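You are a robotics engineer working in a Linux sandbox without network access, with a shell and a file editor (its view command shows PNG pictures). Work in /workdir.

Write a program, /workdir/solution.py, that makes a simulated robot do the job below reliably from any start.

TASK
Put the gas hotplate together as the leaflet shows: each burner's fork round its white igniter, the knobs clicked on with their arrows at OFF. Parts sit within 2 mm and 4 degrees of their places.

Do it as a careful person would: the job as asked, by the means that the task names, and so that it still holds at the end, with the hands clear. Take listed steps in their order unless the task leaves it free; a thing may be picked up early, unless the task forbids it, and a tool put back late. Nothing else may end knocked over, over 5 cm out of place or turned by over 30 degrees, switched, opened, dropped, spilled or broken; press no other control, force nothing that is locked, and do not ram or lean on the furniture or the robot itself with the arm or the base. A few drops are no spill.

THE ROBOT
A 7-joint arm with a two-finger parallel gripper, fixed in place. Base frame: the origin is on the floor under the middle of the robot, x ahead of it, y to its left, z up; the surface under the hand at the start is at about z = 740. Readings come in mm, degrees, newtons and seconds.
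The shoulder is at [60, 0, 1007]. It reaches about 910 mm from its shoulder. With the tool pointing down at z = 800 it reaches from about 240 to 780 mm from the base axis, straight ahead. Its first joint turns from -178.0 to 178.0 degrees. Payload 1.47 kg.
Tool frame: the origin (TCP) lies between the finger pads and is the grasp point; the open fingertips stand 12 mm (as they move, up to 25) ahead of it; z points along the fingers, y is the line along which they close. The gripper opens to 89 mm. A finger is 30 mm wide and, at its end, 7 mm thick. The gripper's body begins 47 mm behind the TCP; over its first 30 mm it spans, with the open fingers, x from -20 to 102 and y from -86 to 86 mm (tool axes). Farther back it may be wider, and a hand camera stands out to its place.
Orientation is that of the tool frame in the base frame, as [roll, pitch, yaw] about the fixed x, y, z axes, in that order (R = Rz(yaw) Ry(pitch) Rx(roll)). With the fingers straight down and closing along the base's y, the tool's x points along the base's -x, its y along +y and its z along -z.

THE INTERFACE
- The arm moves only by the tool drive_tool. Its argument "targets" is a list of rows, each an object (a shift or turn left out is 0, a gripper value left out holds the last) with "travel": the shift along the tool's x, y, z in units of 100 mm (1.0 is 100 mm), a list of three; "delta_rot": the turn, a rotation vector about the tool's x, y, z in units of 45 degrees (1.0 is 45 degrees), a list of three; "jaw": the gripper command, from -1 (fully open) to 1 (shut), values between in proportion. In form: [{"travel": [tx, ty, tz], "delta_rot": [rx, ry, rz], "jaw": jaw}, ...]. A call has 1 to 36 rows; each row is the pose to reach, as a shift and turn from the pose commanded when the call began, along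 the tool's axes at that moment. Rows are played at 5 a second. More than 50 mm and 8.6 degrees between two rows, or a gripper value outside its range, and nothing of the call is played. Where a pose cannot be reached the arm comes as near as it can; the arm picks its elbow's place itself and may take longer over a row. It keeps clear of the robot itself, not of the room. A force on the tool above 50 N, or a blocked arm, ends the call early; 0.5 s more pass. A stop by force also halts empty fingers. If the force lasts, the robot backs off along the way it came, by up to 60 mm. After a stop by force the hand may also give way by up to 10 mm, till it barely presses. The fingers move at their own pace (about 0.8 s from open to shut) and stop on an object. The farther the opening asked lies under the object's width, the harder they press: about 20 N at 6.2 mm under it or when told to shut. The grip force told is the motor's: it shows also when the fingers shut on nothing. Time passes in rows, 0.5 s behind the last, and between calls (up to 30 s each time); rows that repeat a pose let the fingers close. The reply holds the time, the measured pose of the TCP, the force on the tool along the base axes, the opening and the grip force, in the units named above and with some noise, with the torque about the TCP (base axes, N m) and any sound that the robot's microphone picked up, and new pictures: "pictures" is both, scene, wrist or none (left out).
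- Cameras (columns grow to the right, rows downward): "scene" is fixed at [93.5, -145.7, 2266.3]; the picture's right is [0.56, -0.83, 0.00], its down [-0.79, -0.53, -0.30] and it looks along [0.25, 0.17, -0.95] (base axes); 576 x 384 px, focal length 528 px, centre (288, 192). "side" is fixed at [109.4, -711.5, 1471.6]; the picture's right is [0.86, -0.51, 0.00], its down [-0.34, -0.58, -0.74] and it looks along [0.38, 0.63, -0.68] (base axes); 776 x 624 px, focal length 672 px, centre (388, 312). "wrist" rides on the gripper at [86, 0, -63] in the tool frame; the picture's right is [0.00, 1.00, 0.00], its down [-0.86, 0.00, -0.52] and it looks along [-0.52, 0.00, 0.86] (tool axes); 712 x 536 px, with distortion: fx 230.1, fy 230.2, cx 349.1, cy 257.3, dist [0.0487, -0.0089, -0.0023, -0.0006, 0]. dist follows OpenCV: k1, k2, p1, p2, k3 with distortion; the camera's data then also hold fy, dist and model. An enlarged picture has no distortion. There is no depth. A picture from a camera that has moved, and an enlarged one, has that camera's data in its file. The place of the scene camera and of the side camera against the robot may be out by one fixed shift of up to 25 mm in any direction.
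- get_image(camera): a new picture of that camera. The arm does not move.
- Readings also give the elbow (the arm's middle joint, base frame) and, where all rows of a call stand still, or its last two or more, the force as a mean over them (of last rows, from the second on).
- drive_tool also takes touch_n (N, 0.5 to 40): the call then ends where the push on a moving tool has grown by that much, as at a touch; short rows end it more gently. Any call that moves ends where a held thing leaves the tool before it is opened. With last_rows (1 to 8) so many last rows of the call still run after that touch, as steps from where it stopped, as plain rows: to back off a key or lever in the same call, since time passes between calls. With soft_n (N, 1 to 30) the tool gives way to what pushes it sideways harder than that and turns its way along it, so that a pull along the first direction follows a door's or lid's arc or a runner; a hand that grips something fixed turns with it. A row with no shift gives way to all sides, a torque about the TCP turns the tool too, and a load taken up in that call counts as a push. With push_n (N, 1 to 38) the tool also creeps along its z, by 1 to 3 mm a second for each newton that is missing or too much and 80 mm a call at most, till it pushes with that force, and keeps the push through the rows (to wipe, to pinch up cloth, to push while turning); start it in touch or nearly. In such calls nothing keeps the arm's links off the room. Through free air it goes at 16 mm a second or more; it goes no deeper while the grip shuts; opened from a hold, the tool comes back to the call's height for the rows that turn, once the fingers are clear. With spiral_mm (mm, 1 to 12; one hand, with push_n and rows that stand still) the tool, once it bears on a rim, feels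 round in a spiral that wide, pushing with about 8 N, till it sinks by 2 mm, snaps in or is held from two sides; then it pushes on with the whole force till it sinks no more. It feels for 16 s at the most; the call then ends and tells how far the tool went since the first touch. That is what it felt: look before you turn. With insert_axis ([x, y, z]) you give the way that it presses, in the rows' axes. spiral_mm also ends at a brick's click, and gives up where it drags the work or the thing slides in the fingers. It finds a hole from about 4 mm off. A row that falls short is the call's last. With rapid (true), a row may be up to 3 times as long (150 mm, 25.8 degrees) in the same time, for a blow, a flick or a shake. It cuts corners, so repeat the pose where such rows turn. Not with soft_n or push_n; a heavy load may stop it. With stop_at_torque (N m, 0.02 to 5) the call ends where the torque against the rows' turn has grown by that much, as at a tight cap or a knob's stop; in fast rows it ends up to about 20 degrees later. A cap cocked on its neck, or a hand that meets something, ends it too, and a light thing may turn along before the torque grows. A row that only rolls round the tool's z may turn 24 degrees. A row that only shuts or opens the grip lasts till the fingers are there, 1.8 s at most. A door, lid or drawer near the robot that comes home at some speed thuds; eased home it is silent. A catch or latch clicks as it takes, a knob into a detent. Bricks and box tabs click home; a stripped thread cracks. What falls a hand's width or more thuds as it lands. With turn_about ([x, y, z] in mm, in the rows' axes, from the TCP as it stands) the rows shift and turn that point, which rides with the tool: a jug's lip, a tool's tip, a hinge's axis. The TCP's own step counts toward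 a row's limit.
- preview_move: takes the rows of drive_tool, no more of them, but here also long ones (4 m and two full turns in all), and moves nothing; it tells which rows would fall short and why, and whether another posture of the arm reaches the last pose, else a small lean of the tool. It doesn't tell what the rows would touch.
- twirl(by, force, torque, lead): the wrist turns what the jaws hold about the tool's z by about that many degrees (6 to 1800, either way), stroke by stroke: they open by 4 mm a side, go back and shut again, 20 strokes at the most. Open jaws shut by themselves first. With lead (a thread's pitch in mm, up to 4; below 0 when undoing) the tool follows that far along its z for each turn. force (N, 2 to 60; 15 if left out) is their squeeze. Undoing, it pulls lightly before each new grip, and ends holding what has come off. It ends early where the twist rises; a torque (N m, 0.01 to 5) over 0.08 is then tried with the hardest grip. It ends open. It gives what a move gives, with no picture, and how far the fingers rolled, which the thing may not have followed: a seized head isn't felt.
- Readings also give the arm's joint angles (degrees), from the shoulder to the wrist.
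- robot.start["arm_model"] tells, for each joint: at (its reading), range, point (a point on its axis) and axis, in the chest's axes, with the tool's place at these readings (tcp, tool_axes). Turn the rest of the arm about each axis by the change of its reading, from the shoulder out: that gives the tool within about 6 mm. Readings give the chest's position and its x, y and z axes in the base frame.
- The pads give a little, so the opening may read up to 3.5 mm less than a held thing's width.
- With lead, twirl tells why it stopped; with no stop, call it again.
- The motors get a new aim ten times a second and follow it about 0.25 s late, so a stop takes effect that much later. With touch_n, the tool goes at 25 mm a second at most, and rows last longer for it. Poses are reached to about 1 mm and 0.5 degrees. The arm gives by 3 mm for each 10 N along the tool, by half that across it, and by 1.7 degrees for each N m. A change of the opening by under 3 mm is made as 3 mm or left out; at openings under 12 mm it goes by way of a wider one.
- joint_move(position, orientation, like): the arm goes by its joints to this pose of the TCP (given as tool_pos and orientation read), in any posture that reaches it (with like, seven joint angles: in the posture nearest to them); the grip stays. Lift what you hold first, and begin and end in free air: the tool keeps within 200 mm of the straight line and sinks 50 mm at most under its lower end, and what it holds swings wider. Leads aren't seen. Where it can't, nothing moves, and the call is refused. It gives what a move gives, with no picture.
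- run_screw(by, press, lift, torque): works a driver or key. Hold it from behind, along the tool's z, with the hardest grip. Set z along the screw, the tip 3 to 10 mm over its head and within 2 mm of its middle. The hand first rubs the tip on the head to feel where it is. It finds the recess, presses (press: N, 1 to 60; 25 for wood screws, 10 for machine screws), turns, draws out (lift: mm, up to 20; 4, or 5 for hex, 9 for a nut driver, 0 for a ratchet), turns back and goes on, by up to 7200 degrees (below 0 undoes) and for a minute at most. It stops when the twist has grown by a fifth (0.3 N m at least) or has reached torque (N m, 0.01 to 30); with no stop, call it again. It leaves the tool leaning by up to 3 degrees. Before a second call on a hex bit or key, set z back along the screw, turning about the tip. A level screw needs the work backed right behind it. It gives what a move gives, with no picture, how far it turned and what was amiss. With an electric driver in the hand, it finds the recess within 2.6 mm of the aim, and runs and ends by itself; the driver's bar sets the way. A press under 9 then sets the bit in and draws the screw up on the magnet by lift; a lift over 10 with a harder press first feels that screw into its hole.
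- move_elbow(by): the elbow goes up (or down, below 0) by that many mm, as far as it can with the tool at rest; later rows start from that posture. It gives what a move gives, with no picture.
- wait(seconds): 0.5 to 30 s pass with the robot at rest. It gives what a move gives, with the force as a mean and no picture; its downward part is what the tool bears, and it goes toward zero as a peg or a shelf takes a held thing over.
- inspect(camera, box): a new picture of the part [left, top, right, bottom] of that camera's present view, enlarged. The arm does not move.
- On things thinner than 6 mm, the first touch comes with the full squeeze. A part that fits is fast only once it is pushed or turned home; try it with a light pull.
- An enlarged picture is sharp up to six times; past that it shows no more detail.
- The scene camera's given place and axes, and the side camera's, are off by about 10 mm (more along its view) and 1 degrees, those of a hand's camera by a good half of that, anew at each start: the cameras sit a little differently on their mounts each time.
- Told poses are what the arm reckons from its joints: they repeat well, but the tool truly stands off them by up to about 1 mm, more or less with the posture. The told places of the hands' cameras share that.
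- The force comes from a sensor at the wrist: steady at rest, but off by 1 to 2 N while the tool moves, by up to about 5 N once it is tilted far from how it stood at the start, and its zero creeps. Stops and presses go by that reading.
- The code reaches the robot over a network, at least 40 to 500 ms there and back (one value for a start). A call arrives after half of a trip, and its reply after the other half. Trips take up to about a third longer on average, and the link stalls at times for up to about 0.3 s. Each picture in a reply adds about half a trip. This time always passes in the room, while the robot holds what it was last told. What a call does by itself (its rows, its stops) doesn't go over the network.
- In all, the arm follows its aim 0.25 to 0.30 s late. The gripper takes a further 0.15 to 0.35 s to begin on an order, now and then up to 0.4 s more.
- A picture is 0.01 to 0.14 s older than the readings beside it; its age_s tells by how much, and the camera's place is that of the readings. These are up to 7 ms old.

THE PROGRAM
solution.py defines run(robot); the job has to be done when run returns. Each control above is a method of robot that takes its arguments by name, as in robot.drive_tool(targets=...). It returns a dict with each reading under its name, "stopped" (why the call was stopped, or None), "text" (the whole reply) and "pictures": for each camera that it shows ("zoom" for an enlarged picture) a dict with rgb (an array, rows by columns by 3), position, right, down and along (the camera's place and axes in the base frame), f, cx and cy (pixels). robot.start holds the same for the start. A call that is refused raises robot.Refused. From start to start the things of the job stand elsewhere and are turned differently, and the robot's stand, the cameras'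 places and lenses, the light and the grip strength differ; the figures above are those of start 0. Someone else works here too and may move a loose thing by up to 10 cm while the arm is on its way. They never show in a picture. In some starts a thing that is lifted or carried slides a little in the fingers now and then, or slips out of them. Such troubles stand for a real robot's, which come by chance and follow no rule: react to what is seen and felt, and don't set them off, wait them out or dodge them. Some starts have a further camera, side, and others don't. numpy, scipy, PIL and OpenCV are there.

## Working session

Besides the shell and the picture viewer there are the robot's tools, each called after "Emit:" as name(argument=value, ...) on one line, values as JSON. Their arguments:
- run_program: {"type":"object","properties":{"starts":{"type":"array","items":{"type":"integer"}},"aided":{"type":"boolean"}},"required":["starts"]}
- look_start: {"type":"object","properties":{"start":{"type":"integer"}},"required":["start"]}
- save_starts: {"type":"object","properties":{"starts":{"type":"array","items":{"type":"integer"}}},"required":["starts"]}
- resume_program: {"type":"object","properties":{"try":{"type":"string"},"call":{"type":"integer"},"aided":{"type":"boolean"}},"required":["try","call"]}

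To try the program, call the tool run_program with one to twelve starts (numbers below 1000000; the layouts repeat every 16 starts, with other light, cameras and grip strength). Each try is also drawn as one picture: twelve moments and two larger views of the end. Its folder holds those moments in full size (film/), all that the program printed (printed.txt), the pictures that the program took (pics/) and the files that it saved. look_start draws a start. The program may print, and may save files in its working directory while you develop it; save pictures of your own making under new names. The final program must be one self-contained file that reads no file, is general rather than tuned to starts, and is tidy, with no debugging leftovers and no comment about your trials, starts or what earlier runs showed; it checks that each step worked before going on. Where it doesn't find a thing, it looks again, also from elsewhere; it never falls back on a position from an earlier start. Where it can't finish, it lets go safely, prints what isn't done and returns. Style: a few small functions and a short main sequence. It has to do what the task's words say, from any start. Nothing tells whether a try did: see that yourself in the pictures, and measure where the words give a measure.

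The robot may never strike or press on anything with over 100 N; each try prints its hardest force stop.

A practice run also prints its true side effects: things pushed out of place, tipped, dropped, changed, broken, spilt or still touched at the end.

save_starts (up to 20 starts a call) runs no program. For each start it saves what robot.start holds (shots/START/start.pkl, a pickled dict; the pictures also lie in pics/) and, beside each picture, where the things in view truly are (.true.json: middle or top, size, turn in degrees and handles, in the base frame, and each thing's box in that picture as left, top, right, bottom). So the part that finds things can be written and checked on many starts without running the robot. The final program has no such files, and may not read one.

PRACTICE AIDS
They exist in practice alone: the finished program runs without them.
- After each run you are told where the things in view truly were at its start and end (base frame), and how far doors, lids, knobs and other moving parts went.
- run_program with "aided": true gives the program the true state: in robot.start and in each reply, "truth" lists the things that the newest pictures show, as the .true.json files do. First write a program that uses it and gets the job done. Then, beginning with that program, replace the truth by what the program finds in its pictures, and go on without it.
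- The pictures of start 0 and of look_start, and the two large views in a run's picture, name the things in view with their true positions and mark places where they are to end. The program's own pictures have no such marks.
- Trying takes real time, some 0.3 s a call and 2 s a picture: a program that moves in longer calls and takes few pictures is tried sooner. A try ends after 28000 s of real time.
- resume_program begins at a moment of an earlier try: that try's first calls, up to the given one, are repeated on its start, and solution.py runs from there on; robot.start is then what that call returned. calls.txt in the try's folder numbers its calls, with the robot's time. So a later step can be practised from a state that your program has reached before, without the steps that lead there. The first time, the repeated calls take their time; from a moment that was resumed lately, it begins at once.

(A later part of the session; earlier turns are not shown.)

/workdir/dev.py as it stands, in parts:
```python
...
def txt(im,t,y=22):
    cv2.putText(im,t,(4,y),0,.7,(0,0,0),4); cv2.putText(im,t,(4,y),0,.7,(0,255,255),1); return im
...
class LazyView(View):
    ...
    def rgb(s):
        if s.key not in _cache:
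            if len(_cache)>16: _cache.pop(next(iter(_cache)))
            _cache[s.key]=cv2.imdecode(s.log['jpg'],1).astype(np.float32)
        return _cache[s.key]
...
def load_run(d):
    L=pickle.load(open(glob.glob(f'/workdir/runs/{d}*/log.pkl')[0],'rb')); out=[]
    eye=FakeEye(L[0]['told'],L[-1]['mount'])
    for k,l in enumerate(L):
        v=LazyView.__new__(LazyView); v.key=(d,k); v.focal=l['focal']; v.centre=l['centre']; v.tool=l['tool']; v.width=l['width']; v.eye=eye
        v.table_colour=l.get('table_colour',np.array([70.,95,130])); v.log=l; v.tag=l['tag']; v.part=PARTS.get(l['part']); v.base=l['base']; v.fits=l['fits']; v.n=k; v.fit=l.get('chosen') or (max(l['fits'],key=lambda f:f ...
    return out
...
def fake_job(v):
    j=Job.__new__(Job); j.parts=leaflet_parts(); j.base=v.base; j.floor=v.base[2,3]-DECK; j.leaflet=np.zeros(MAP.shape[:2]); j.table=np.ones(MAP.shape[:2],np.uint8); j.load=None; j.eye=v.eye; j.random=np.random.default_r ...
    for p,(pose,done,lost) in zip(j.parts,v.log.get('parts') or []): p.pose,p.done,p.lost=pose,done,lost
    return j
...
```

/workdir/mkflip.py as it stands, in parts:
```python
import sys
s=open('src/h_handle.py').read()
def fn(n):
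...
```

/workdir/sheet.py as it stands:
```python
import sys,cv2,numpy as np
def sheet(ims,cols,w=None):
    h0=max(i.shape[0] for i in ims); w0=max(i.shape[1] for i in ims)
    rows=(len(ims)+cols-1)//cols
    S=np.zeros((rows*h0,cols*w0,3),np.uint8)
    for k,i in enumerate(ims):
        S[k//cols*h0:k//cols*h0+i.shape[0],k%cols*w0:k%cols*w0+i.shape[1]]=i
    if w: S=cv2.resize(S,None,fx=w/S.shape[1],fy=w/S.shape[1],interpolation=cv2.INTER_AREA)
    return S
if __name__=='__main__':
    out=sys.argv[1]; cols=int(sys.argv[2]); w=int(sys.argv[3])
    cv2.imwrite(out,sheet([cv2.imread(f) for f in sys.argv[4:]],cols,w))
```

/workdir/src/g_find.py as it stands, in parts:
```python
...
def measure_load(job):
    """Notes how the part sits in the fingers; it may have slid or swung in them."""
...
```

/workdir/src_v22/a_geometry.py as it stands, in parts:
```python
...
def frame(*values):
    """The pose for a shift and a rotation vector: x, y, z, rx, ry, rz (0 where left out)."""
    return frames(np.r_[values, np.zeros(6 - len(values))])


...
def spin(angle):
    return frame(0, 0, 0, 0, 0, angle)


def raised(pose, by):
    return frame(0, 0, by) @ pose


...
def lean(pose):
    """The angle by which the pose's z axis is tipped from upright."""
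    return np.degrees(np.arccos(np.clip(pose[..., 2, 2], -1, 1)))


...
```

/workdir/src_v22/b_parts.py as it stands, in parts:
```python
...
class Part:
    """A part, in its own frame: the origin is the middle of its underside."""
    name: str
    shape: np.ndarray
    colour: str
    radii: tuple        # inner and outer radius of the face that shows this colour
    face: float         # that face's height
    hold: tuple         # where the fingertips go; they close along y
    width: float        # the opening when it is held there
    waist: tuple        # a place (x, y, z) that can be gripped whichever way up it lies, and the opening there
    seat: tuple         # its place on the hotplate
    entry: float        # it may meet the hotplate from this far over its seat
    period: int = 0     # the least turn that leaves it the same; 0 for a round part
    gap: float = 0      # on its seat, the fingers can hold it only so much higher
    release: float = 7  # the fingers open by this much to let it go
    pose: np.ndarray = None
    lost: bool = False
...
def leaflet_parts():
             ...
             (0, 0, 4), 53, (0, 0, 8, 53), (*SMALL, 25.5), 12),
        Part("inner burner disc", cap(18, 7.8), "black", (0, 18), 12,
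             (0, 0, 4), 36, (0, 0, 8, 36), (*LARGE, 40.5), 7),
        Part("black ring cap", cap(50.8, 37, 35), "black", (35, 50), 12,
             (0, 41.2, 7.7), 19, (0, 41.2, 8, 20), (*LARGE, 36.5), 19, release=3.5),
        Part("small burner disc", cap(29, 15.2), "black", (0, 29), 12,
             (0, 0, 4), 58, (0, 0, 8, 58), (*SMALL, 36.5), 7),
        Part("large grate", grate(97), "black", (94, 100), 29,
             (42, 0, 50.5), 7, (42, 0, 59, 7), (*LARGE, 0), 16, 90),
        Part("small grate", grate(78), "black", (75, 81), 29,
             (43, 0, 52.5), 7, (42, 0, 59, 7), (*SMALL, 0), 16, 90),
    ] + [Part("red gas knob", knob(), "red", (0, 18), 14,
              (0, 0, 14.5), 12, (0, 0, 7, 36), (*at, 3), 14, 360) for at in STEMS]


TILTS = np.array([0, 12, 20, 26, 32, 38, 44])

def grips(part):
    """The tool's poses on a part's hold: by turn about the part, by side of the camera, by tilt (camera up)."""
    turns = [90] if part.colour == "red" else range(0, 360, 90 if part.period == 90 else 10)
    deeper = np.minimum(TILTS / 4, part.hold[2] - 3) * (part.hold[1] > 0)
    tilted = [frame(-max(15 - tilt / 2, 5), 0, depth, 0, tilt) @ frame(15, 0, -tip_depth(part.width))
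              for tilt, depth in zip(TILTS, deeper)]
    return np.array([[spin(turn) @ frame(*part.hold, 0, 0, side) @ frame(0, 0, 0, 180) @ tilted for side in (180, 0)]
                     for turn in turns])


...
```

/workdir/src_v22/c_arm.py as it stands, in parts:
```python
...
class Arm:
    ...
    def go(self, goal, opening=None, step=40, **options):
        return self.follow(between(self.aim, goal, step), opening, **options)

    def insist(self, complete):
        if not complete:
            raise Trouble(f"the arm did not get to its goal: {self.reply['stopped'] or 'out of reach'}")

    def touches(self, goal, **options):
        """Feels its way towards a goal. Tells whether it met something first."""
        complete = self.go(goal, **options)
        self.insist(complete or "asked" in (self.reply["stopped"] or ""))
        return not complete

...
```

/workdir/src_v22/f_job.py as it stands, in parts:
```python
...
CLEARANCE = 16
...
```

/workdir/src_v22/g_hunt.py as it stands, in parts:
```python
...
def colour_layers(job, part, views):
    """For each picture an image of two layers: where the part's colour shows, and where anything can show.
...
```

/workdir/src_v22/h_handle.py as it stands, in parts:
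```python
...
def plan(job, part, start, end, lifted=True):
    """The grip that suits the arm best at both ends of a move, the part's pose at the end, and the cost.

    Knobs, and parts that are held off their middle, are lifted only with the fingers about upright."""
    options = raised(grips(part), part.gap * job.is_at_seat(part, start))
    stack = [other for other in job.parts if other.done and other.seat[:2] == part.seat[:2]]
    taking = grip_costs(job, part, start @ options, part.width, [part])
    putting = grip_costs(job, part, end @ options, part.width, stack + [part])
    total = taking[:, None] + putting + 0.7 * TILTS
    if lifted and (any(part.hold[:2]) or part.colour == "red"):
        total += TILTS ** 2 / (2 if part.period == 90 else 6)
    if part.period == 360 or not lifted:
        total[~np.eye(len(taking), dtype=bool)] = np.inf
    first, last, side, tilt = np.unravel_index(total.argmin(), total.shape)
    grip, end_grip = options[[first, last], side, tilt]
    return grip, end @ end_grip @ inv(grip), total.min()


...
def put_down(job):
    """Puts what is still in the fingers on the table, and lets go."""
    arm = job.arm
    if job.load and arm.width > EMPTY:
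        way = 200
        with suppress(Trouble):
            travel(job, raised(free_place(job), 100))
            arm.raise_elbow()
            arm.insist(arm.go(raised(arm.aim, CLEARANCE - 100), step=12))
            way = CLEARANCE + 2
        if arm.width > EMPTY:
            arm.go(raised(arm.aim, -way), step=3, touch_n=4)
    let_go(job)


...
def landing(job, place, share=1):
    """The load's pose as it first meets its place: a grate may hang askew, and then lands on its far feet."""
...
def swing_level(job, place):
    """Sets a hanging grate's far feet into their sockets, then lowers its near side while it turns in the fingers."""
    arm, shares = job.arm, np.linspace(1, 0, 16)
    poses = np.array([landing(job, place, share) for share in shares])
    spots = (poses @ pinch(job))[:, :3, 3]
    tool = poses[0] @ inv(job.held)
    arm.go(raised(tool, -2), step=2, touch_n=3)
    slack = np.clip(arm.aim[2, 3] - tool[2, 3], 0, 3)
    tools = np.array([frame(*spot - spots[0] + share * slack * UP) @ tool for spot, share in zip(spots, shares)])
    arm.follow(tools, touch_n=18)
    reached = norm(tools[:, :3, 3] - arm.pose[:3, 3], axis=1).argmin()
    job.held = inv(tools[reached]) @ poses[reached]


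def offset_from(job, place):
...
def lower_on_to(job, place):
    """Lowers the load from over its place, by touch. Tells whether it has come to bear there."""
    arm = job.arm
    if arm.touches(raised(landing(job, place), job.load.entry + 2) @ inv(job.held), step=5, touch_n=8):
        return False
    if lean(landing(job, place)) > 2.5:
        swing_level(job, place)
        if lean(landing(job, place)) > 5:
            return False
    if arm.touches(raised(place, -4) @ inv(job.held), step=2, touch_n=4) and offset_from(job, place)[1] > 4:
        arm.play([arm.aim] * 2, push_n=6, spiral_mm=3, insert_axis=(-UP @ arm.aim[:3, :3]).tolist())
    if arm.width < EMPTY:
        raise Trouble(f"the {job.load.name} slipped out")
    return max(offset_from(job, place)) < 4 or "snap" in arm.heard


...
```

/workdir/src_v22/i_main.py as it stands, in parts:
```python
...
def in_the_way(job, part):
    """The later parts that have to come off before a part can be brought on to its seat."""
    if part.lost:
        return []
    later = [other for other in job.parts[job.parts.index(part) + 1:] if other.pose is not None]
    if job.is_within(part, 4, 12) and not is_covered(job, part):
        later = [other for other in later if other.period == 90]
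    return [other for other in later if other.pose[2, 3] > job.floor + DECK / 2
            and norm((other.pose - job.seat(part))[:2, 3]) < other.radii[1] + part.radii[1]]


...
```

```bash
cd /workdir; python3 - <<'E'
def sub(f,a,b):
    s=open(f).read(); assert s.count(a)==1,(f,a,s.count(a)); open(f,'w').write(s.replace(a,b))
f='src/b_parts.py'
sub(f,"(42, 0, 50.5), 7, (42, 0, 59, 7)","(44, 0, 54, 0, -12), 7, (42, 0, 59, 7)")
sub(f,"(43, 0, 52.5), 7, (42, 0, 59, 7)","(44, 0, 54), 7, (42, 0, 59, 7)")
sub(f,"    hold: tuple         # where the fingertips go; they close along y\n","    hold: tuple         # where the fingertips go, as for frame; they close along y\n")
sub(f,'''def grips(part):
    """The tool's poses on a part's hold: by turn about the part, by side of the camera, by tilt (camera up)."""
''','''def grips(part, lifted=True):
    """The tool's poses on a part's hold: by turn about the part, by side of the camera, by tilt (camera up).

    A grate that is only to slide is taken farther out, which is easier to reach."""
    hold = (part.radii[0] - 16, 0, 54) if part.period == 90 and not lifted else part.hold
''')
sub(f,"np.minimum(TILTS / 4, part.hold[2] - 3) * (part.hold[1] > 0)","np.minimum(TILTS / 4, hold[2] - 3) * (hold[1] > 0)")
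sub(f,"spin(turn) @ frame(*part.hold, 0, 0, side) @ frame(0, 0, 0, 180) @ tilted","spin(turn) @ frame(*hold) @ spin(side) @ frame(0, 0, 0, 180) @ tilted")
f='src/h_handle.py'
sub(f,"raised(grips(part), part.gap","raised(grips(part, lifted), part.gap")
sub(f,'''    if lean(landing(job, place)) > 2.5:
        swing_level(job, place)
        if lean(landing(job, place)) > 5:
            return False
''','''    for _ in range(2):
        if lean(landing(job, place)) > 2.5:
            swing_level(job, place)
    if lean(landing(job, place)) > 5:
        return False
''')
sub(f,'''    job.held = inv(tools[reached]) @ poses[reached]
''','''    job.held = inv(tools[reached]) @ poses[reached]
    measure_load(job)
''')
sub(f,"arm.insist(arm.go(raised(arm.aim, CLEARANCE - 100), step=12))","arm.touches(raised(arm.aim, CLEARANCE - 100), step=5, touch_n=12)")
f='src/i_main.py'
sub(f,"later = [other for other in later if other.period == 90]","later = [other for other in later if other.period == 90 and part.radii[1] > 60]")
E
awk '/^== small burner body/{f=1} f{print}' runs/025_start232/log.txt | sed -e 's/ J \[[^]]*\]//' -e 's/  */ /g' -e "s/'//g" | grep -v "review\|travel .* 89 ok\|hotplate\|untwist" | cut -c1-150 | sed -n '1,130p'
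```

```text
== small burner body
 fit measure_turn #23 q0.97 s4 d[-0.1 4.9 0.3 -0. 0. 7. ] ERR [-0.3 -0.1 0.2] tilt 0/0 yaw 0.0 [ 682.3 -212.4 740.7]
 plan tilt 0 roll -14 -> 3 cost 1 {lifted: True}
 . travel 7 43 ok [681.2, -212.4, 845.5] e [-1.1 0. 0.3] F [-0.4, 0.2, 0.3] w 43.2 G 0.1 t 174.1
 fit measure #24 q0.86 s3 d[-0.1 -0.2 0.3 -0. 0. -0.1] ERR [-0.4 0.1 0.4] tilt 0/0 yaw -0.1 [ 682.2 -212.3 740.9]
 . pick_up 2 None ok [682.7, -212.8, 810.2] e [ 0.5 -0.5 0.8] F [0.3, -0.1, 0.6] w 43.2 G 0.1 t 176.1
 . pick_up 9 {touch_n: 5} None ok [682.1, -212.5, 785.3] e [-0.1 -0.2 -0.1] F [-0.4, -0.1, 0.1] w 42.8 G 0.0 t 178.7
 . pick_up 3 0 ok [682.1, -212.6, 785.6] e [-0.1 -0.3 0.2] F [-0.3, -0.1, 0.2] w 32.3 G 23.2 t 180.8
 . travel 15 None NO [569.8, -160.0, 869.6] e [124. -56.9 -16.1] F [-0.2, 0.3, 0.1] w 0.0 G 17.3 @ 7: the held thing left the tool t 182.9
!! travel the arm did not get to its goal: stopped in row 7: the held thing left the tool; the commanded pose is now the measured one
 . let_go 3 14 ok [569.6, -159.9, 869.7] e [-0.2 0.1 0.1] F [-0.2, 0.1, -0.1] w 13.9 G 0.0 t 184.9
 . let_go 7 None ok [569.7, -159.8, 929.4] e [-0.1 0.2 -0.2] F [-0.4, 0.0, -0.2] w 13.9 G 0.1 t 187.2
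 . travel 12 None ok [461.1, -125.6, 1066.7] e [ 0.4 0.1 -0.3] F [0.0, 0.0, -0.1] w 13.9 G 0.0 t 190.4
 cand #40 [ 583.1 -162.4 819.5] r 0.15 ERR [-98.3 82.8 73.6] tilt 74/0 yaw -3.6
 cand #46 [ 671.3 -236.1 741.3] r 1.10 ERR [-0.3 0.5 0.8] tilt 0/0 yaw 0.1
 REFOUND #46 [ 671.3 -236.1 740.4] ERR [-0.3 0.5 -0.1] tilt 0/0 yaw 0.1
 REVIEW open: [small burner body]
 plan tilt 0 roll 65 -> -7 cost 2 {lifted: True}
 . travel 16 43 ok [671.0, -235.6, 844.5] e [-0.3 0.5 -0.4] F [0.1, 0.3, -0.6] w 43.2 G 0.1 t 331.2
 fit measure #50 q0.82 s3 d[ 0.1 -0.7 0.4 -0. 0. 0.3] ERR [-0.5 -0.3 0.3] tilt 0/0 yaw 0.4 [ 671.1 -236.8 740.8]
 . pick_up 2 None ok [671.4, -236.5, 809.3] e [0.3 0.3 0. ] F [0.0, -0.2, -0.2] w 43.2 G 0.1 t 333.2
 . pick_up 9 {touch_n: 5} None ok [671.7, -236.6, 784.6] e [ 0.6 0.2 -0.7] F [-0.7, 0.0, -0.5] w 43.2 G 0.1 t 335.9
 . pick_up 3 0 ok [671.8, -236.6, 785.0] e [ 0.5 0.2 -0.1] F [-0.2, -0.2, -0.4] w 32.6 G 22.5 t 337.9
 . travel 16 None NO [585.8, -186.7, 861.9] e [139.6 -83.4 -23.4] F [-0.6, 0.0, -0.9] w 0.0 G 18.7 @ 7: the held thing left the tool t 340.0
!! travel the arm did not get to its goal: stopped in row 7: the held thing left the tool; the commanded pose is now the measured one
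 . let_go 3 14 ok [586.1, -186.6, 862.1] e [0.3 0.1 0.2] F [-0.3, 0.0, -0.8] w 13.9 G 0.1 t 341.8
 . let_go 7 None ok [585.1, -186.4, 922.1] e [-0.6 0.1 0.2] F [0.0, 0.1, -0.8] w 13.9 G 0.1 t 344.0
 . travel 13 None ok [455.9, -140.0, 1066.9] e [ 0.1 0.4 -0.1] F [-0.3, -0.1, -0.5] w 13.9 G 0.0 t 347.5
 cand #66 [ 581.4 -168.3 815.9] r 0.13 ERR [-128.5 -30.9 64.6] tilt 70/180 yaw 34.9
 cand #72 [ 692.4 -135.7 769.9] r 0.89 ERR [-0.4 0.4 0.4] tilt 180/180 yaw -0.1
 REFOUND #72 [ 692.4 -135.7 769.4] ERR [-0.4 0.4 -0.1] tilt 180/180 yaw -0.1
 REVIEW open: [small burner body]
 TURN grip tool lean 40 roll -109
 . travel 25 37 ok [685.7, -146.5, 841.3] e [-0.1 -0.2 0.1] F [-0.6, 0.7, -0.7] w 37.1 G 0.0 t 491.8
 fit measure #76 q0.49 s3 d[-0.1 -0.4 -0.5 0. -0. 0.3] ERR [-0.2 0.7 0.4] tilt 180/180 yaw -0.4 [ 692.5 -135.4 769.9]
 . pick_up 2 None ok [685.8, -145.9, 806.4] e [-0.1 -0.1 0.7] F [-0.2, 0.5, -0.6] w 37.1 G 0.1 t 493.9
 . pick_up 9 {touch_n: 5} None NO [686.9, -145.5, 784.2] e [1. 0.3 2.5] F [-0.9, 0.9, 0.1] w 37.1 G 0.0 @ 9 TOUCH t 496.9
!! pick_up the fingers met something on their way to the small burner body
 . let_go 3 44.1 ok [686.1, -146.0, 784.4] e [-0.8 -0.5 0.2] F [-0.4, 0.9, -0.4] w 44.5 G 0.0 t 498.7
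 . let_go 7 None ok [686.2, -146.1, 844.0] e [-0.7 -0.6 -0.2] F [-0.6, 0.5, -0.5] w 44.5 G 0.1 t 500.9
 . travel 17 None ok [468.7, -94.2, 1066.8] e [-0.4 0.9 -0.2] F [-0.3, 0.7, -0.4] w 44.5 G 0.0 t 505.2
 cand #92 [ 693.4 -135.8 770.2] r 0.95 ERR [0.6 0.3 0.7] tilt 180/180 yaw -0.3
 REFOUND #92 [ 693.3 -135.8 769.4] ERR [ 0.6 0.3 -0.1] tilt 180/180 yaw -0.3
 REVIEW open: [small burner body]
 TURN grip tool lean 40 roll 114
 . travel 27 37 ok [690.2, -124.0, 840.6] e [-0.4 -0.3 -0.6] F [0.7, -0.8, -0.6] w 37.7 G 0.1 t 589.0
 fit measure #96 q0.59 s3 d[ 0. -0.1 -0.6 -0. 0. -1.7] ERR [0.5 0.4 0.5] tilt 180/180 yaw 1.3 [ 693.4 -135.8 770. ]
 . pick_up 2 None ok [690.6, -123.7, 805.2] e [ 0.2 0.1 -0.6] F [0.9, -1.1, -0.1] w 37.7 G 0.1 t 591.1
 . pick_up 8 {touch_n: 5} None ok [691.4, -124.2, 784.3] e [ 1. -0.4 2.5] F [-0.8, -0.6, 4.1] w 37.7 G 0.0 t 593.6
 . pick_up 3 0 ok [691.5, -124.4, 785.1] e [ 0.9 -0.5 2.7] F [-1.0, -0.8, 4.6] w 25.8 G 23.0 t 595.6
 ASIDE [343.8 461.8 777.3] tool 73 roll -78 part lean 67 drop 12
 . travel 36 None ok [342.1, 461.4, 877.1] e [-1.7 -0.4 -0.2] F [0.9, -1.4, -0.3] w 25.8 G 22.4 t 605.9
 . travel 1 None ok [342.3, 461.2, 877.1] e [-1.5 -0.6 -0.2] F [1.2, -1.5, -0.2] w 25.8 G 23.2 t 607.0
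 elbow [145.1, 201.9, 1208.0] [125.1, 205.1, 1213.1] [ 68. 36. 18. 104. -76. 92. 142.] None [-0.9 -0.6 -0. ]
 . put_down 7 None ok [343.4, 461.4, 793.2] e [ 0. -0.2 -0. ] F [1.4, -1.4, -0.6] w 25.8 G 22.7 t 610.5
 . put_down 6 {touch_n: 4} None ok [343.4, 461.6, 775.1] e [ 0. 0. -0.1] F [1.0, -1.6, -0.6] w 25.8 G 23.6 t 612.5
 . let_go 3 45.8 ok [343.3, 461.7, 775.2] e [-0.1 0.1 0. ] F [1.1, -1.4, 0.4] w 45.6 G 0.0 t 614.5
 . let_go 9 None ok [270.9, 486.8, 799.2] e [-0.7 -0.5 -0. ] F [1.3, -1.6, 0.2] w 45.2 G 0.0 t 617.2
 . travel 16 None ok [226.3, 384.4, 1067.0] e [-0.9 -0.9 0. ] F [0.8, -1.2, 0.3] w 45.2 G 0.0 t 621.2
 cand #112 [333.9 450.6 774.7] r 0.12 ERR [-10.8 3.4 3.2] tilt 97/47 yaw -39.3
 cand #118 [221.8 461.7 767. ] r 0.11 ERR [-122.5 5.3 -2.5] tilt 101/47 yaw 40.3
 cand #121 [372.2 447.7 746.5] r 0.15 ERR [ 1.6 -6.2 -8.6] tilt 76/47 yaw 40.4
 cand #124 [249.7 457.7 763.7] r 0.14 ERR [-123.2 1.7 -0.9] tilt 79/47 yaw 38.6
 cand #132 [815.9 193. 784.7] r 0.21 ERR [ 472.4 -252.6 23.2] tilt 72/47 yaw 38.0
 cand #135 [845.5 -29.6 800.2] r 0.00 ERR [ 475.2 -484.7 27.3] tilt 109/47 yaw -26.2
 cand #138 [814.9 111.7 794.3] r 0.28 ERR [ 472.4 -341.4 28.4] tilt 76/47 yaw -8.3
 cand #146 [846.5 82.1 839.1] r 0.00 ERR [ 487.2 -369.9 59.4] tilt 151/47 yaw -17.9
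 cand #149 [516.9 153.3 840. ] r 0.20 ERR [ 151.6 -299.9 62.3] tilt 152/47 yaw 3.6
 cand #152 [427.4 98.4 851.7] r 0.20 ERR [ 76.4 -340.1 81.1] tilt 136/47 yaw 37.5
 cand #160 [813.7 -15.9 790.6] r 0.38 ERR [ 470.9 -463.1 26. ] tilt 75/47 yaw 29.5
 cand #163 [850. 215.5 829.9] r 0.00 ERR [ 488.3 -235.1 50.7] tilt 144/47 yaw -34.4
 cand #166 [814.9 110.3 789.3] r 0.34 ERR [ 472.2 -337.2 24.8] tilt 74/47 yaw 25.4
 REFOUND #166 [813.7 -15.9 790.6] ERR [ 470.9 -463.1 26. ] tilt 75/47 yaw 29.5
 REVIEW open: [small drip ring, small burner body]
== small drip ring
 plan tilt 0 roll 3 -> 3 cost 0 {lifted: True}
 . travel 15 13.5 ok [420.6, -160.6, 891.2] e [0.3 0.3 0.5] F [-1.1, -0.3, -0.5] w 13.6 G 0.1 t 1356.7
 fit measure #173 q0.50 s3 d[-0.2 1. 0.1 -0. -0. -0. ] ERR [-0.7 0.9 0.6] tilt 3/0 [ 444.6 -101.3 800.6]
 . pick_up 2 None ok [419.5, -160.9, 855.0] e [ 0.1 -0.2 0.3] F [-0.9, -0.5, -0.3] w 13.6 G 0.0 t 1358.9
 . pick_up 9 {touch_n: 5} None ok [419.8, -161.3, 830.9] e [ 0.6 -0.2 0.2] F [-1.2, -0.4, -0.4] w 13.6 G 0.0 t 1361.6
 . pick_up 3 0 ok [419.2, -162.1, 830.9] e [-0.2 -1. 0.1] F [-1.9, -2.8, -0.4] w 4.1 G 21.5 t 1363.6
 . lift_clear 5 None ok [419.3, -161.1, 875.9] e [-0. 0.3 0.1] F [-1.3, -0.6, -1.6] w 4.1 G 20.9 t 1365.4
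 fit measure_load #174 q0.72 s4 d[ 1.3 0.4 1. -1.4 -3. 0.1] ERR [ 0.2 -0.1 0.9] tilt 3/2 [ 445.1 -101.4 842.9]
 . lift_clear 5 None ok [419.3, -161.4, 921.2] e [-0. -0.1 0.4] F [-0.8, -0.7, -1.5] w 4.1 G 20.5 t 1368.4
 fit measure_load #175 q0.72 s4 d[ 0.3 0.2 0.1 0. -0.2 0. ] ERR [ 0.5 -0.7 1.1] tilt 3/2 [ 445.4 -102. 888.1]
 . travel 7 None ok [419.4, -163.6, 884.4] e [ 0.1 -0. -0.4] F [-1.0, -0.4, -1.8] w 4.1 G 21.0 t 1371.9
 fit measure_load #176 q0.72 s4 d[-0.3 -0.1 -0.1 -0.2 0.2 -0. ] ERR [-0.3 0.4 0.2] tilt 0/0 [ 445.7 -102.7 854.2]
 . carry_to 3 {touch_n: 8} None ok [419.3, -163.6, 870.5] e [-0.3 0.2 -0.2] F [-0.9, -0.7, -1.3] w 4.1 G 20.5 t 1374.5
 . carry_to 22 {touch_n: 4} None NO [419.9, -164.0, 830.9] e [ 0.3 -0.2 4.2] F [-1.1, -0.3, -0.1] w 4.1 G 20.7 @ 22 TOUCH t 1379.7
 down [ 0.2 -0.2 0.3 0.1 -0. 0. ]
 . let_go 3 14 ok [420.0, -164.1, 830.9] e [ 0.1 -0.1 0. ] F [-1.1, -0.1, -0.5] w 13.9 G 0.2 t 1381.6
 . let_go 7 None ok [418.7, -165.1, 890.8] e [-0.6 0.4 -0.1] F [-0.8, -0.4, -0.7] w 13.9 G 0.2 t 1383.8
 fit put_on #177 q0.66 s2 d[-0.1 -0.4 0.2 -0.3 -0.1 0. ] ERR [-0.1 -0.2 0.8] tilt 0/0 [ 445.9 -103.3 800.8]
 seated True [-0.1 -0.4 0.2 -0.3 -0.1 0. ]
== small burner body
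 TURN grip tool lean 30 roll -5
 . travel 21 37 ok [803.3, 7.9, 863.1] e [-0.3 0.8 -0.3] F [-0.3, -0.9, -0.3] w 36.7 G 0.1 t 1390.9
!! best_fit the small burner body is not where it should be
 . let_go 3 43.7 ok [803.1, 8.1, 863.1] e [-0.4 0.8 -0.3] F [-0.2, -1.0, 0.0] w 43.9 G 0.1 t 1393.5
 . let_go 8 None ok [804.6, 24.9, 920.8] e [-0.6 0.4 -0. ] F [-0.3, -1.3, 0.1] w 43.9 G 0.0 t 1396.0
 . travel 18 None ok [480.0, 13.4, 1067.4] e [ 0.2 -0.5 0.4] F [-0.2, -1.1, 0.0] w 43.9 G 0.0 t 1400.4
 cand #194 [813.8 -16.4 792.6] r 0.28 ERR [ 471.4 -466.4 26.5] tilt 76/47 yaw -6.6
 cand #200 [845.3 -63. 801.3] r 0.00 ERR [ 474.5 -512.9 28.3] tilt 103/47 yaw -22.2
 cand #203 [1040.7 453.6 768.2] r 0.16 ERR [697.5 0.1 8.6] tilt 53/47 yaw 10.3
 cand #206 [659.6 104.2 791.3] r 0.12 ERR [ 292.7 -336.5 19.5] tilt 98/47 yaw 19.6
 cand #214 [844.1 -13.3 799.4] r 0.00 ERR [ 473.2 -459.3 28. ] tilt 105/47 yaw 33.9
 cand #217 [814.5 113.6 794.1] r 0.22 ERR [ 471. -343.2 32.1] tilt 73/47 yaw -37.5
 cand #220 [832.3 216.4 814.5] r 0.00 ERR [ 489.6 -235.1 53.7] tilt 57/47 yaw -15.1
 cand #228 [865.7 237.4 821.1] r 0.00 ERR [ 496.2 -207.7 48.2] tilt 108/47 yaw 15.0
 cand #231 [753.1 -12.7 771.6] r 0.03 ERR [ 381. -466.6 13.9] tilt 46/47 yaw -7.9
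 cand #234 [813.5 -1.5 789.6] r 0.37 ERR [ 470.6 -448. 25.7] tilt 74/47 yaw 32.5
 REFOUND #234 [813.5 -1.5 789.6] ERR [ 470.6 -448. 25.7] tilt 74/47 yaw 32.5
 REVIEW open: [small burner body]
 . travel 10 None ok [466.4, -108.2, 1068.0] e [0.7 0.3 1. ] F [-1.2, -0.1, -0.4] w 88.7 G 0.0 t 1954.7
 TURN grip tool lean 27 roll -4
 . travel 20 37 ok [800.9, 12.5, 862.5] e [-1.2 0.5 -2.1] F [-0.9, -0.4, 0.1] w 37.1 G 0.1 t 1964.6
!! best_fit the small burner body is not where it should be
 . let_go 3 44.1 ok [800.9, 12.6, 862.5] e [-0.9 0.4 -1.6] F [-1.0, -0.6, 0.2] w 44.5 G 0.0 t 1967.1
 . let_go 8 None ok [802.2, 22.4, 922.2] e [-0.2 0.2 -1. ] F [-0.4, -0.4, 0.0] w 44.5 G 0.1 t 1969.5
 . travel 18 None ok [479.9, 13.8, 1067.4] e [0.1 1.2 0.4] F [-0.4, -0.2, 0.1] w 44.5 G 0.0 t 1974.0
 cand #254 [845.5 -5.9 794.1] r 0.00 ERR [ 474.9 -459.3 21. ] tilt 105/47 yaw -12.7
 cand #260 [814.1 -22.1 795.1] r 0.39 ERR [ 471.6 -472.4 28.7] tilt 77/47 yaw -12.3
 cand #263 [1046.9 436.3 758.2] r 0.15 ERR [697.2 -12.8 7.5] tilt 53/47 yaw 13.1
 cand #266 [852.7 134. 814.2] r 0.00 ERR [ 481. -319.7 43. ] tilt 108/47 yaw 44.4
 cand #274 [814.3 108.7 792.9] r 0.27 ERR [ 471.7 -345. 27.6] tilt 74/47 yaw -14.1
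 cand #277 [828.6 230.6 822.6] r 0.00 ERR [ 485.4 -224.6 61.9] tilt 56/47 yaw -40.8
 cand #280 [816.4 189.2 785.6] r 0.22 ERR [ 473. -267.3 23.1] tilt 73/47 yaw -35.6
 REFOUND #280 [814.1 -22.1 795.1] ERR [ 471.6 -472.4 28.7] tilt 77/47 yaw -12.3
 REVIEW open: [small burner body]
 . travel 10 None ok [458.5, -132.4, 1066.4] e [-0.1 0.1 -0.6] F [-1.2, -0.2, -0.5] w 88.7 G 0.2 t 2395.0
```

```bash
cd /workdir; export OMP_NUM_THREADS=1; sed -n '40,80p' dev.py; python3 - <<'E'
from dev import *
V=load_run('025_start232')
ims=[]
for k in (110,111,112,113,114,115,119,120,121,125,126,160):
    v=V[k]; im=np.ascontiguousarray((255*(v.rgb[...,::-1]/255)**.8).astype(np.uint8)); ims.append(txt(im,str(k)))
cv2.imwrite('v/a.png',np.vstack([np.hstack([cv2.resize(i,(480,361)) for i in ims[r*4:r*4+4]]) for r in range(3)]))
print([t for t in V[112].log['truth'] if 'small burner body' in t['name']])
E
```

```text
        v=V[k]; im=np.ascontiguousarray((255*(v.rgb[...,::-1]/255)**gamma).astype(np.uint8))
        if v.fit:
            sh=S.FITTING_EDGES if v.fit['n']==len(S.FITTING_EDGES) else v.part.shape if v.part is not None else None
            if sh is not None: overlay(v,sh,v.fit['pose'],im)
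        ims.append(txt(im,'%d %s %s'%(k,v.tag,'%.2f'%v.fit['q'] if v.fit else '')))
    cv2.imwrite(out,sheet(ims,cols,w))

def fake_job(v):
    j=Job.__new__(Job); j.parts=leaflet_parts(); j.base=v.base; j.floor=v.base[2,3]-DECK; j.leaflet=np.zeros(MAP.shape[:2]); j.table=np.ones(MAP.shape[:2],np.uint8); j.load=None; j.eye=v.eye; j.random=np.random.default_rng(0)
    for p,(pose,done,lost) in zip(j.parts,v.log.get('parts') or []): p.pose,p.done,p.lost=pose,done,lost
    return j
def true_of(v,name,near):
    t=[t for t in v.log['truth'] or [] if t['name']==name]
    return min(t,key=lambda t:norm(near[:2]-t['centre'][:2])) if t else None
[{'name': 'small burner body', 'centre': [358.0, 451.0, 764.0], 'size': [56.0, 68.0, 30.0], 'yaw': -46.0, 'tilt': 47, 'foot_top_z': [729.0, 799.0]}]
```

View /workdir/v/a.png

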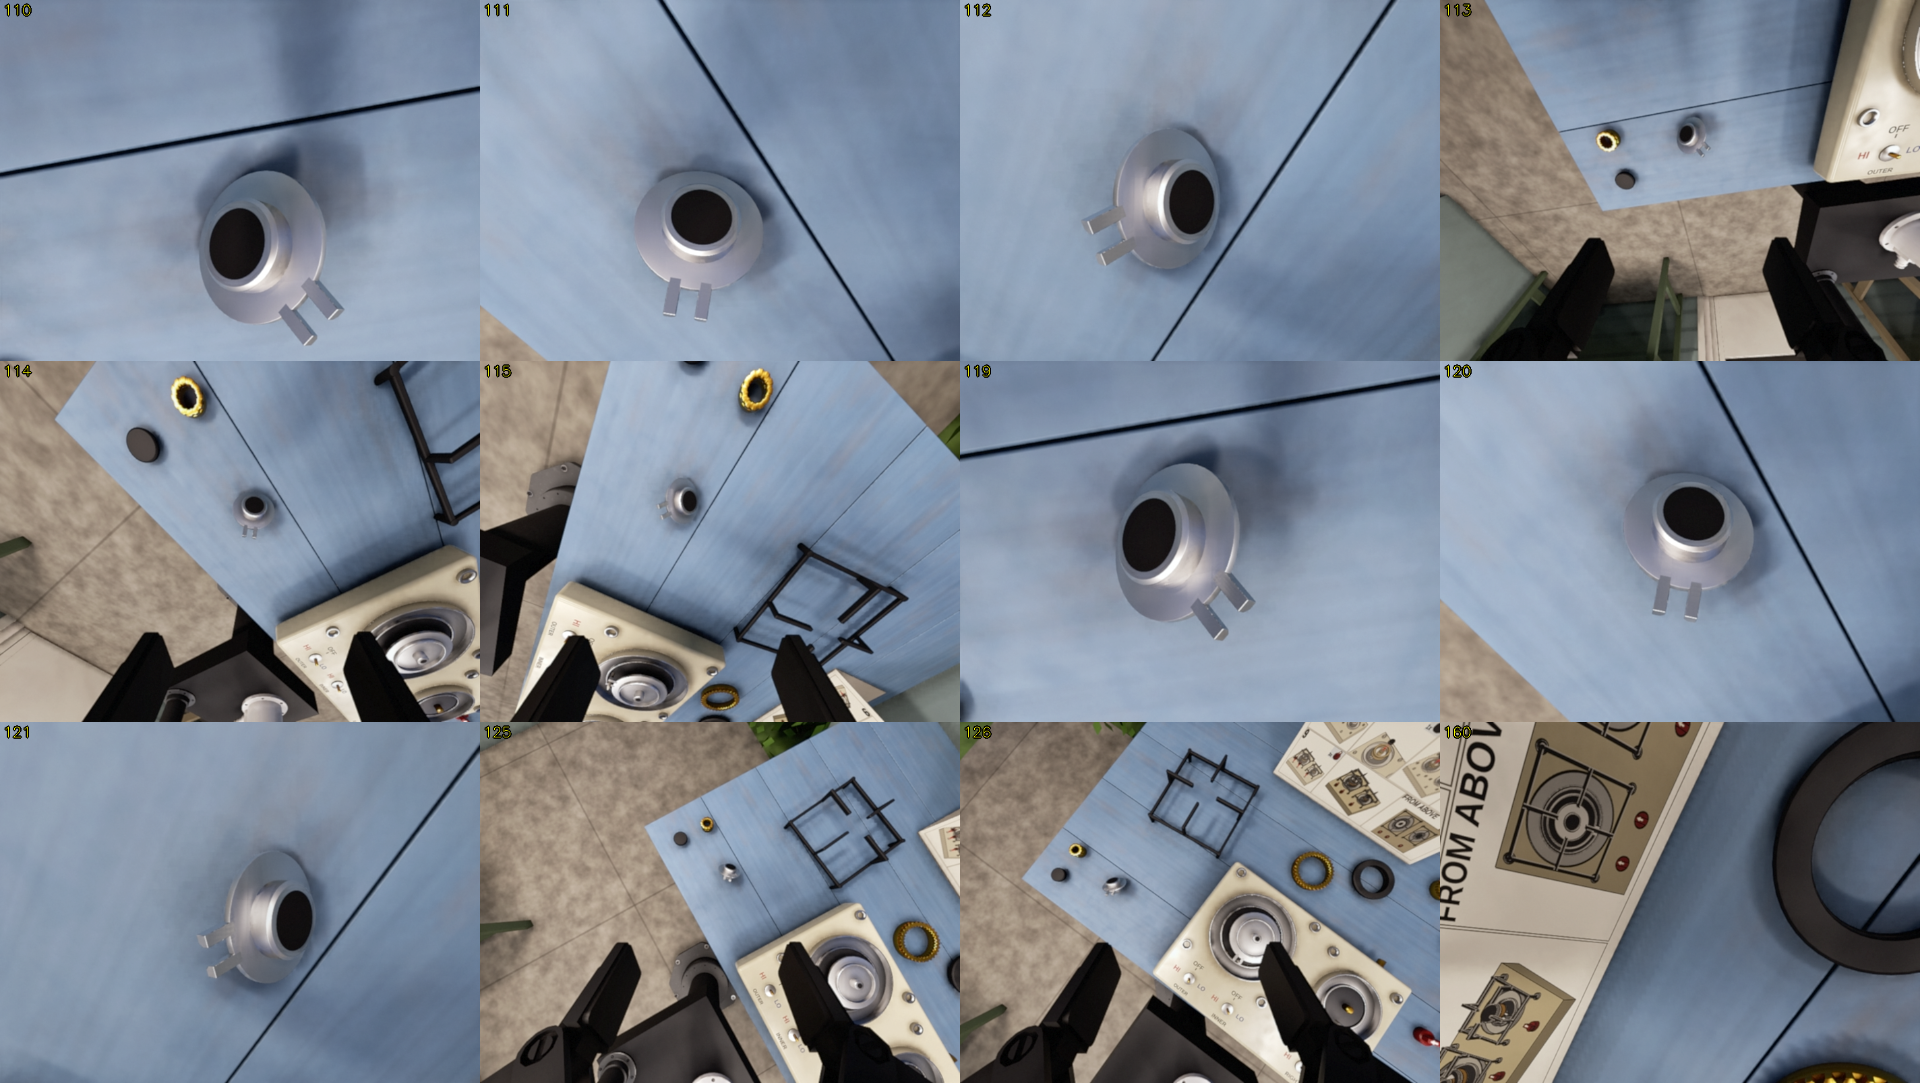

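```bash
cd /workdir; export OMP_NUM_THREADS=1; cat t26.py; cat mkcases.py | head -40; python3 - <<'E'
from dev import *
V=load_run('025_start232')
ims=[]
for k in (110,111,112,114,125,160):
    v=V[k]; j=fake_job(v); p=j.parts[3]
    lay=colour_layers(j,p,[v])[0]
    c=cv2.GaussianBlur(v.rgb,(0,0),0.7)/np.float32(v.table_colour)
    r,g,b=np.moveaxis(c,-1,0); w=(r-b)/(r+b+.1); m=(r-2*g+b)/(r+g+.1)
    ims.append([v.rgb[...,::-1].astype(np.uint8)]+[cv2.cvtColor(np.clip(x*255,0,255).astype(np.uint8),cv2.COLOR_GRAY2BGR) for x in (lay[...,0],w*4+.3,m*6+.3)])
    print(k,v.table_colour)
cv2.imwrite('v/a.png',np.vstack([np.hstack([cv2.resize(i[r],(320,241)) for i in ims]) for r in range(4)]))
E
```

```text
from t23 import *
def one(i):
    c,V,views,j,part,where=setup(i); t0=time.time(); t=c['truth']; views=[V[k] for k in c['close']]
    where=where&(norm(MAP-t['centre'][:2],axis=-1)<part.radii[1]+50)
    P,r=identify(j,part,views,where); d=norm(cen(part,P)-t['centre'])
    yaw=wrap(heading(P)-t['yaw'],90) if part.period and t['tilt']<10 else 0
    good=d<3.5 and abs(lean(P)-t['tilt'])<8 and abs(yaw)<5
    m='%s %d %s tilt %d | d %.1f lean %.0f yaw %.0f r %.2f | %s %.0fs'%('ok ' if good else 'BAD',i,part.name,t['tilt'],d,lean(P),yaw,r,"",time.time()-t0)
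    s=[0,1]
    return good,m,s[0]/s[1],r,P
if __name__=='__main__':
    ids=[int(a) for a in sys.argv[1:]] or [i for i,c in enumerate(C) if c['close']]
    with Pool(2) as p: R=p.map(one,ids,chunksize=4)
    pickle.dump({i:r[-1] for i,r in zip(ids,R)},open('t26.pkl','wb'))
    for g,m,ratio,r,P in R:
        if not g or ratio>.7 or r<.45 or len(sys.argv)>1: print(m)
    print(sum(r[0] for r in R),len(R))
from dev import *
import sys
cases=[]
for d in sorted(sum([glob.glob(f'runs/{r}_*') for r in sys.argv[1:]],[])):
    run=d[5:]; V=load_run(run); seen=[]
    k=0
    while k<len(V):
        v=V[k]
        if v.tag=='find_nearby' and k+2<len(V) and V[k+2].tag=='find_nearby':
            wide=V[k:k+3]; close=[w for w in V[k+3:k+6] if w.tag=='find_nearby']; k+=3+len(close)
            j=fake_job(v); part=j.parts[v.log['index']]
            T=[t for w in wide for t in w.log['truth'] or [] if t['name']==part.name]
            if 'knob' in part.name: T=[t for t in T if all(o is part or o.name!=part.name or o.pose is None or norm(o.pose[:2,3]-t['centre'][:2])>12 for o in j.parts)]
            t=T[0] if T else None
            if t is None: print(run,v.n,part.name,'not in view'); continue
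            if any(n==part.name and norm(np.subtract(c,t['centre']))<3 for n,c in seen): continue
            seen.append((part.name,t['centre']))
            flip=[w for w in V[k:k+22] if w.tag=='flipped' and w.part.name==part.name][:3]
            if flip: close=flip
            ok=len(close)==3 and all(np.all(abs(w.pixels(np.array([t['centre']]))[0]-(356,268))<(200,170)) for w in close)
            cases.append(dict(run=run,wide=[w.n for w in wide],close=[w.n for w in close] if ok else None,truth=t))
        else: k+=1
pickle.dump(cases,open('cases.pkl','wb')); print(len(cases),sum(c['close'] is not None for c in cases))
110 [117. 134. 160.]
111 [113. 133. 159.]
112 [118. 138. 163.]
114 [108. 127. 152.]
125 [104. 125. 153.]
160 [ 71.  85. 103.]
```

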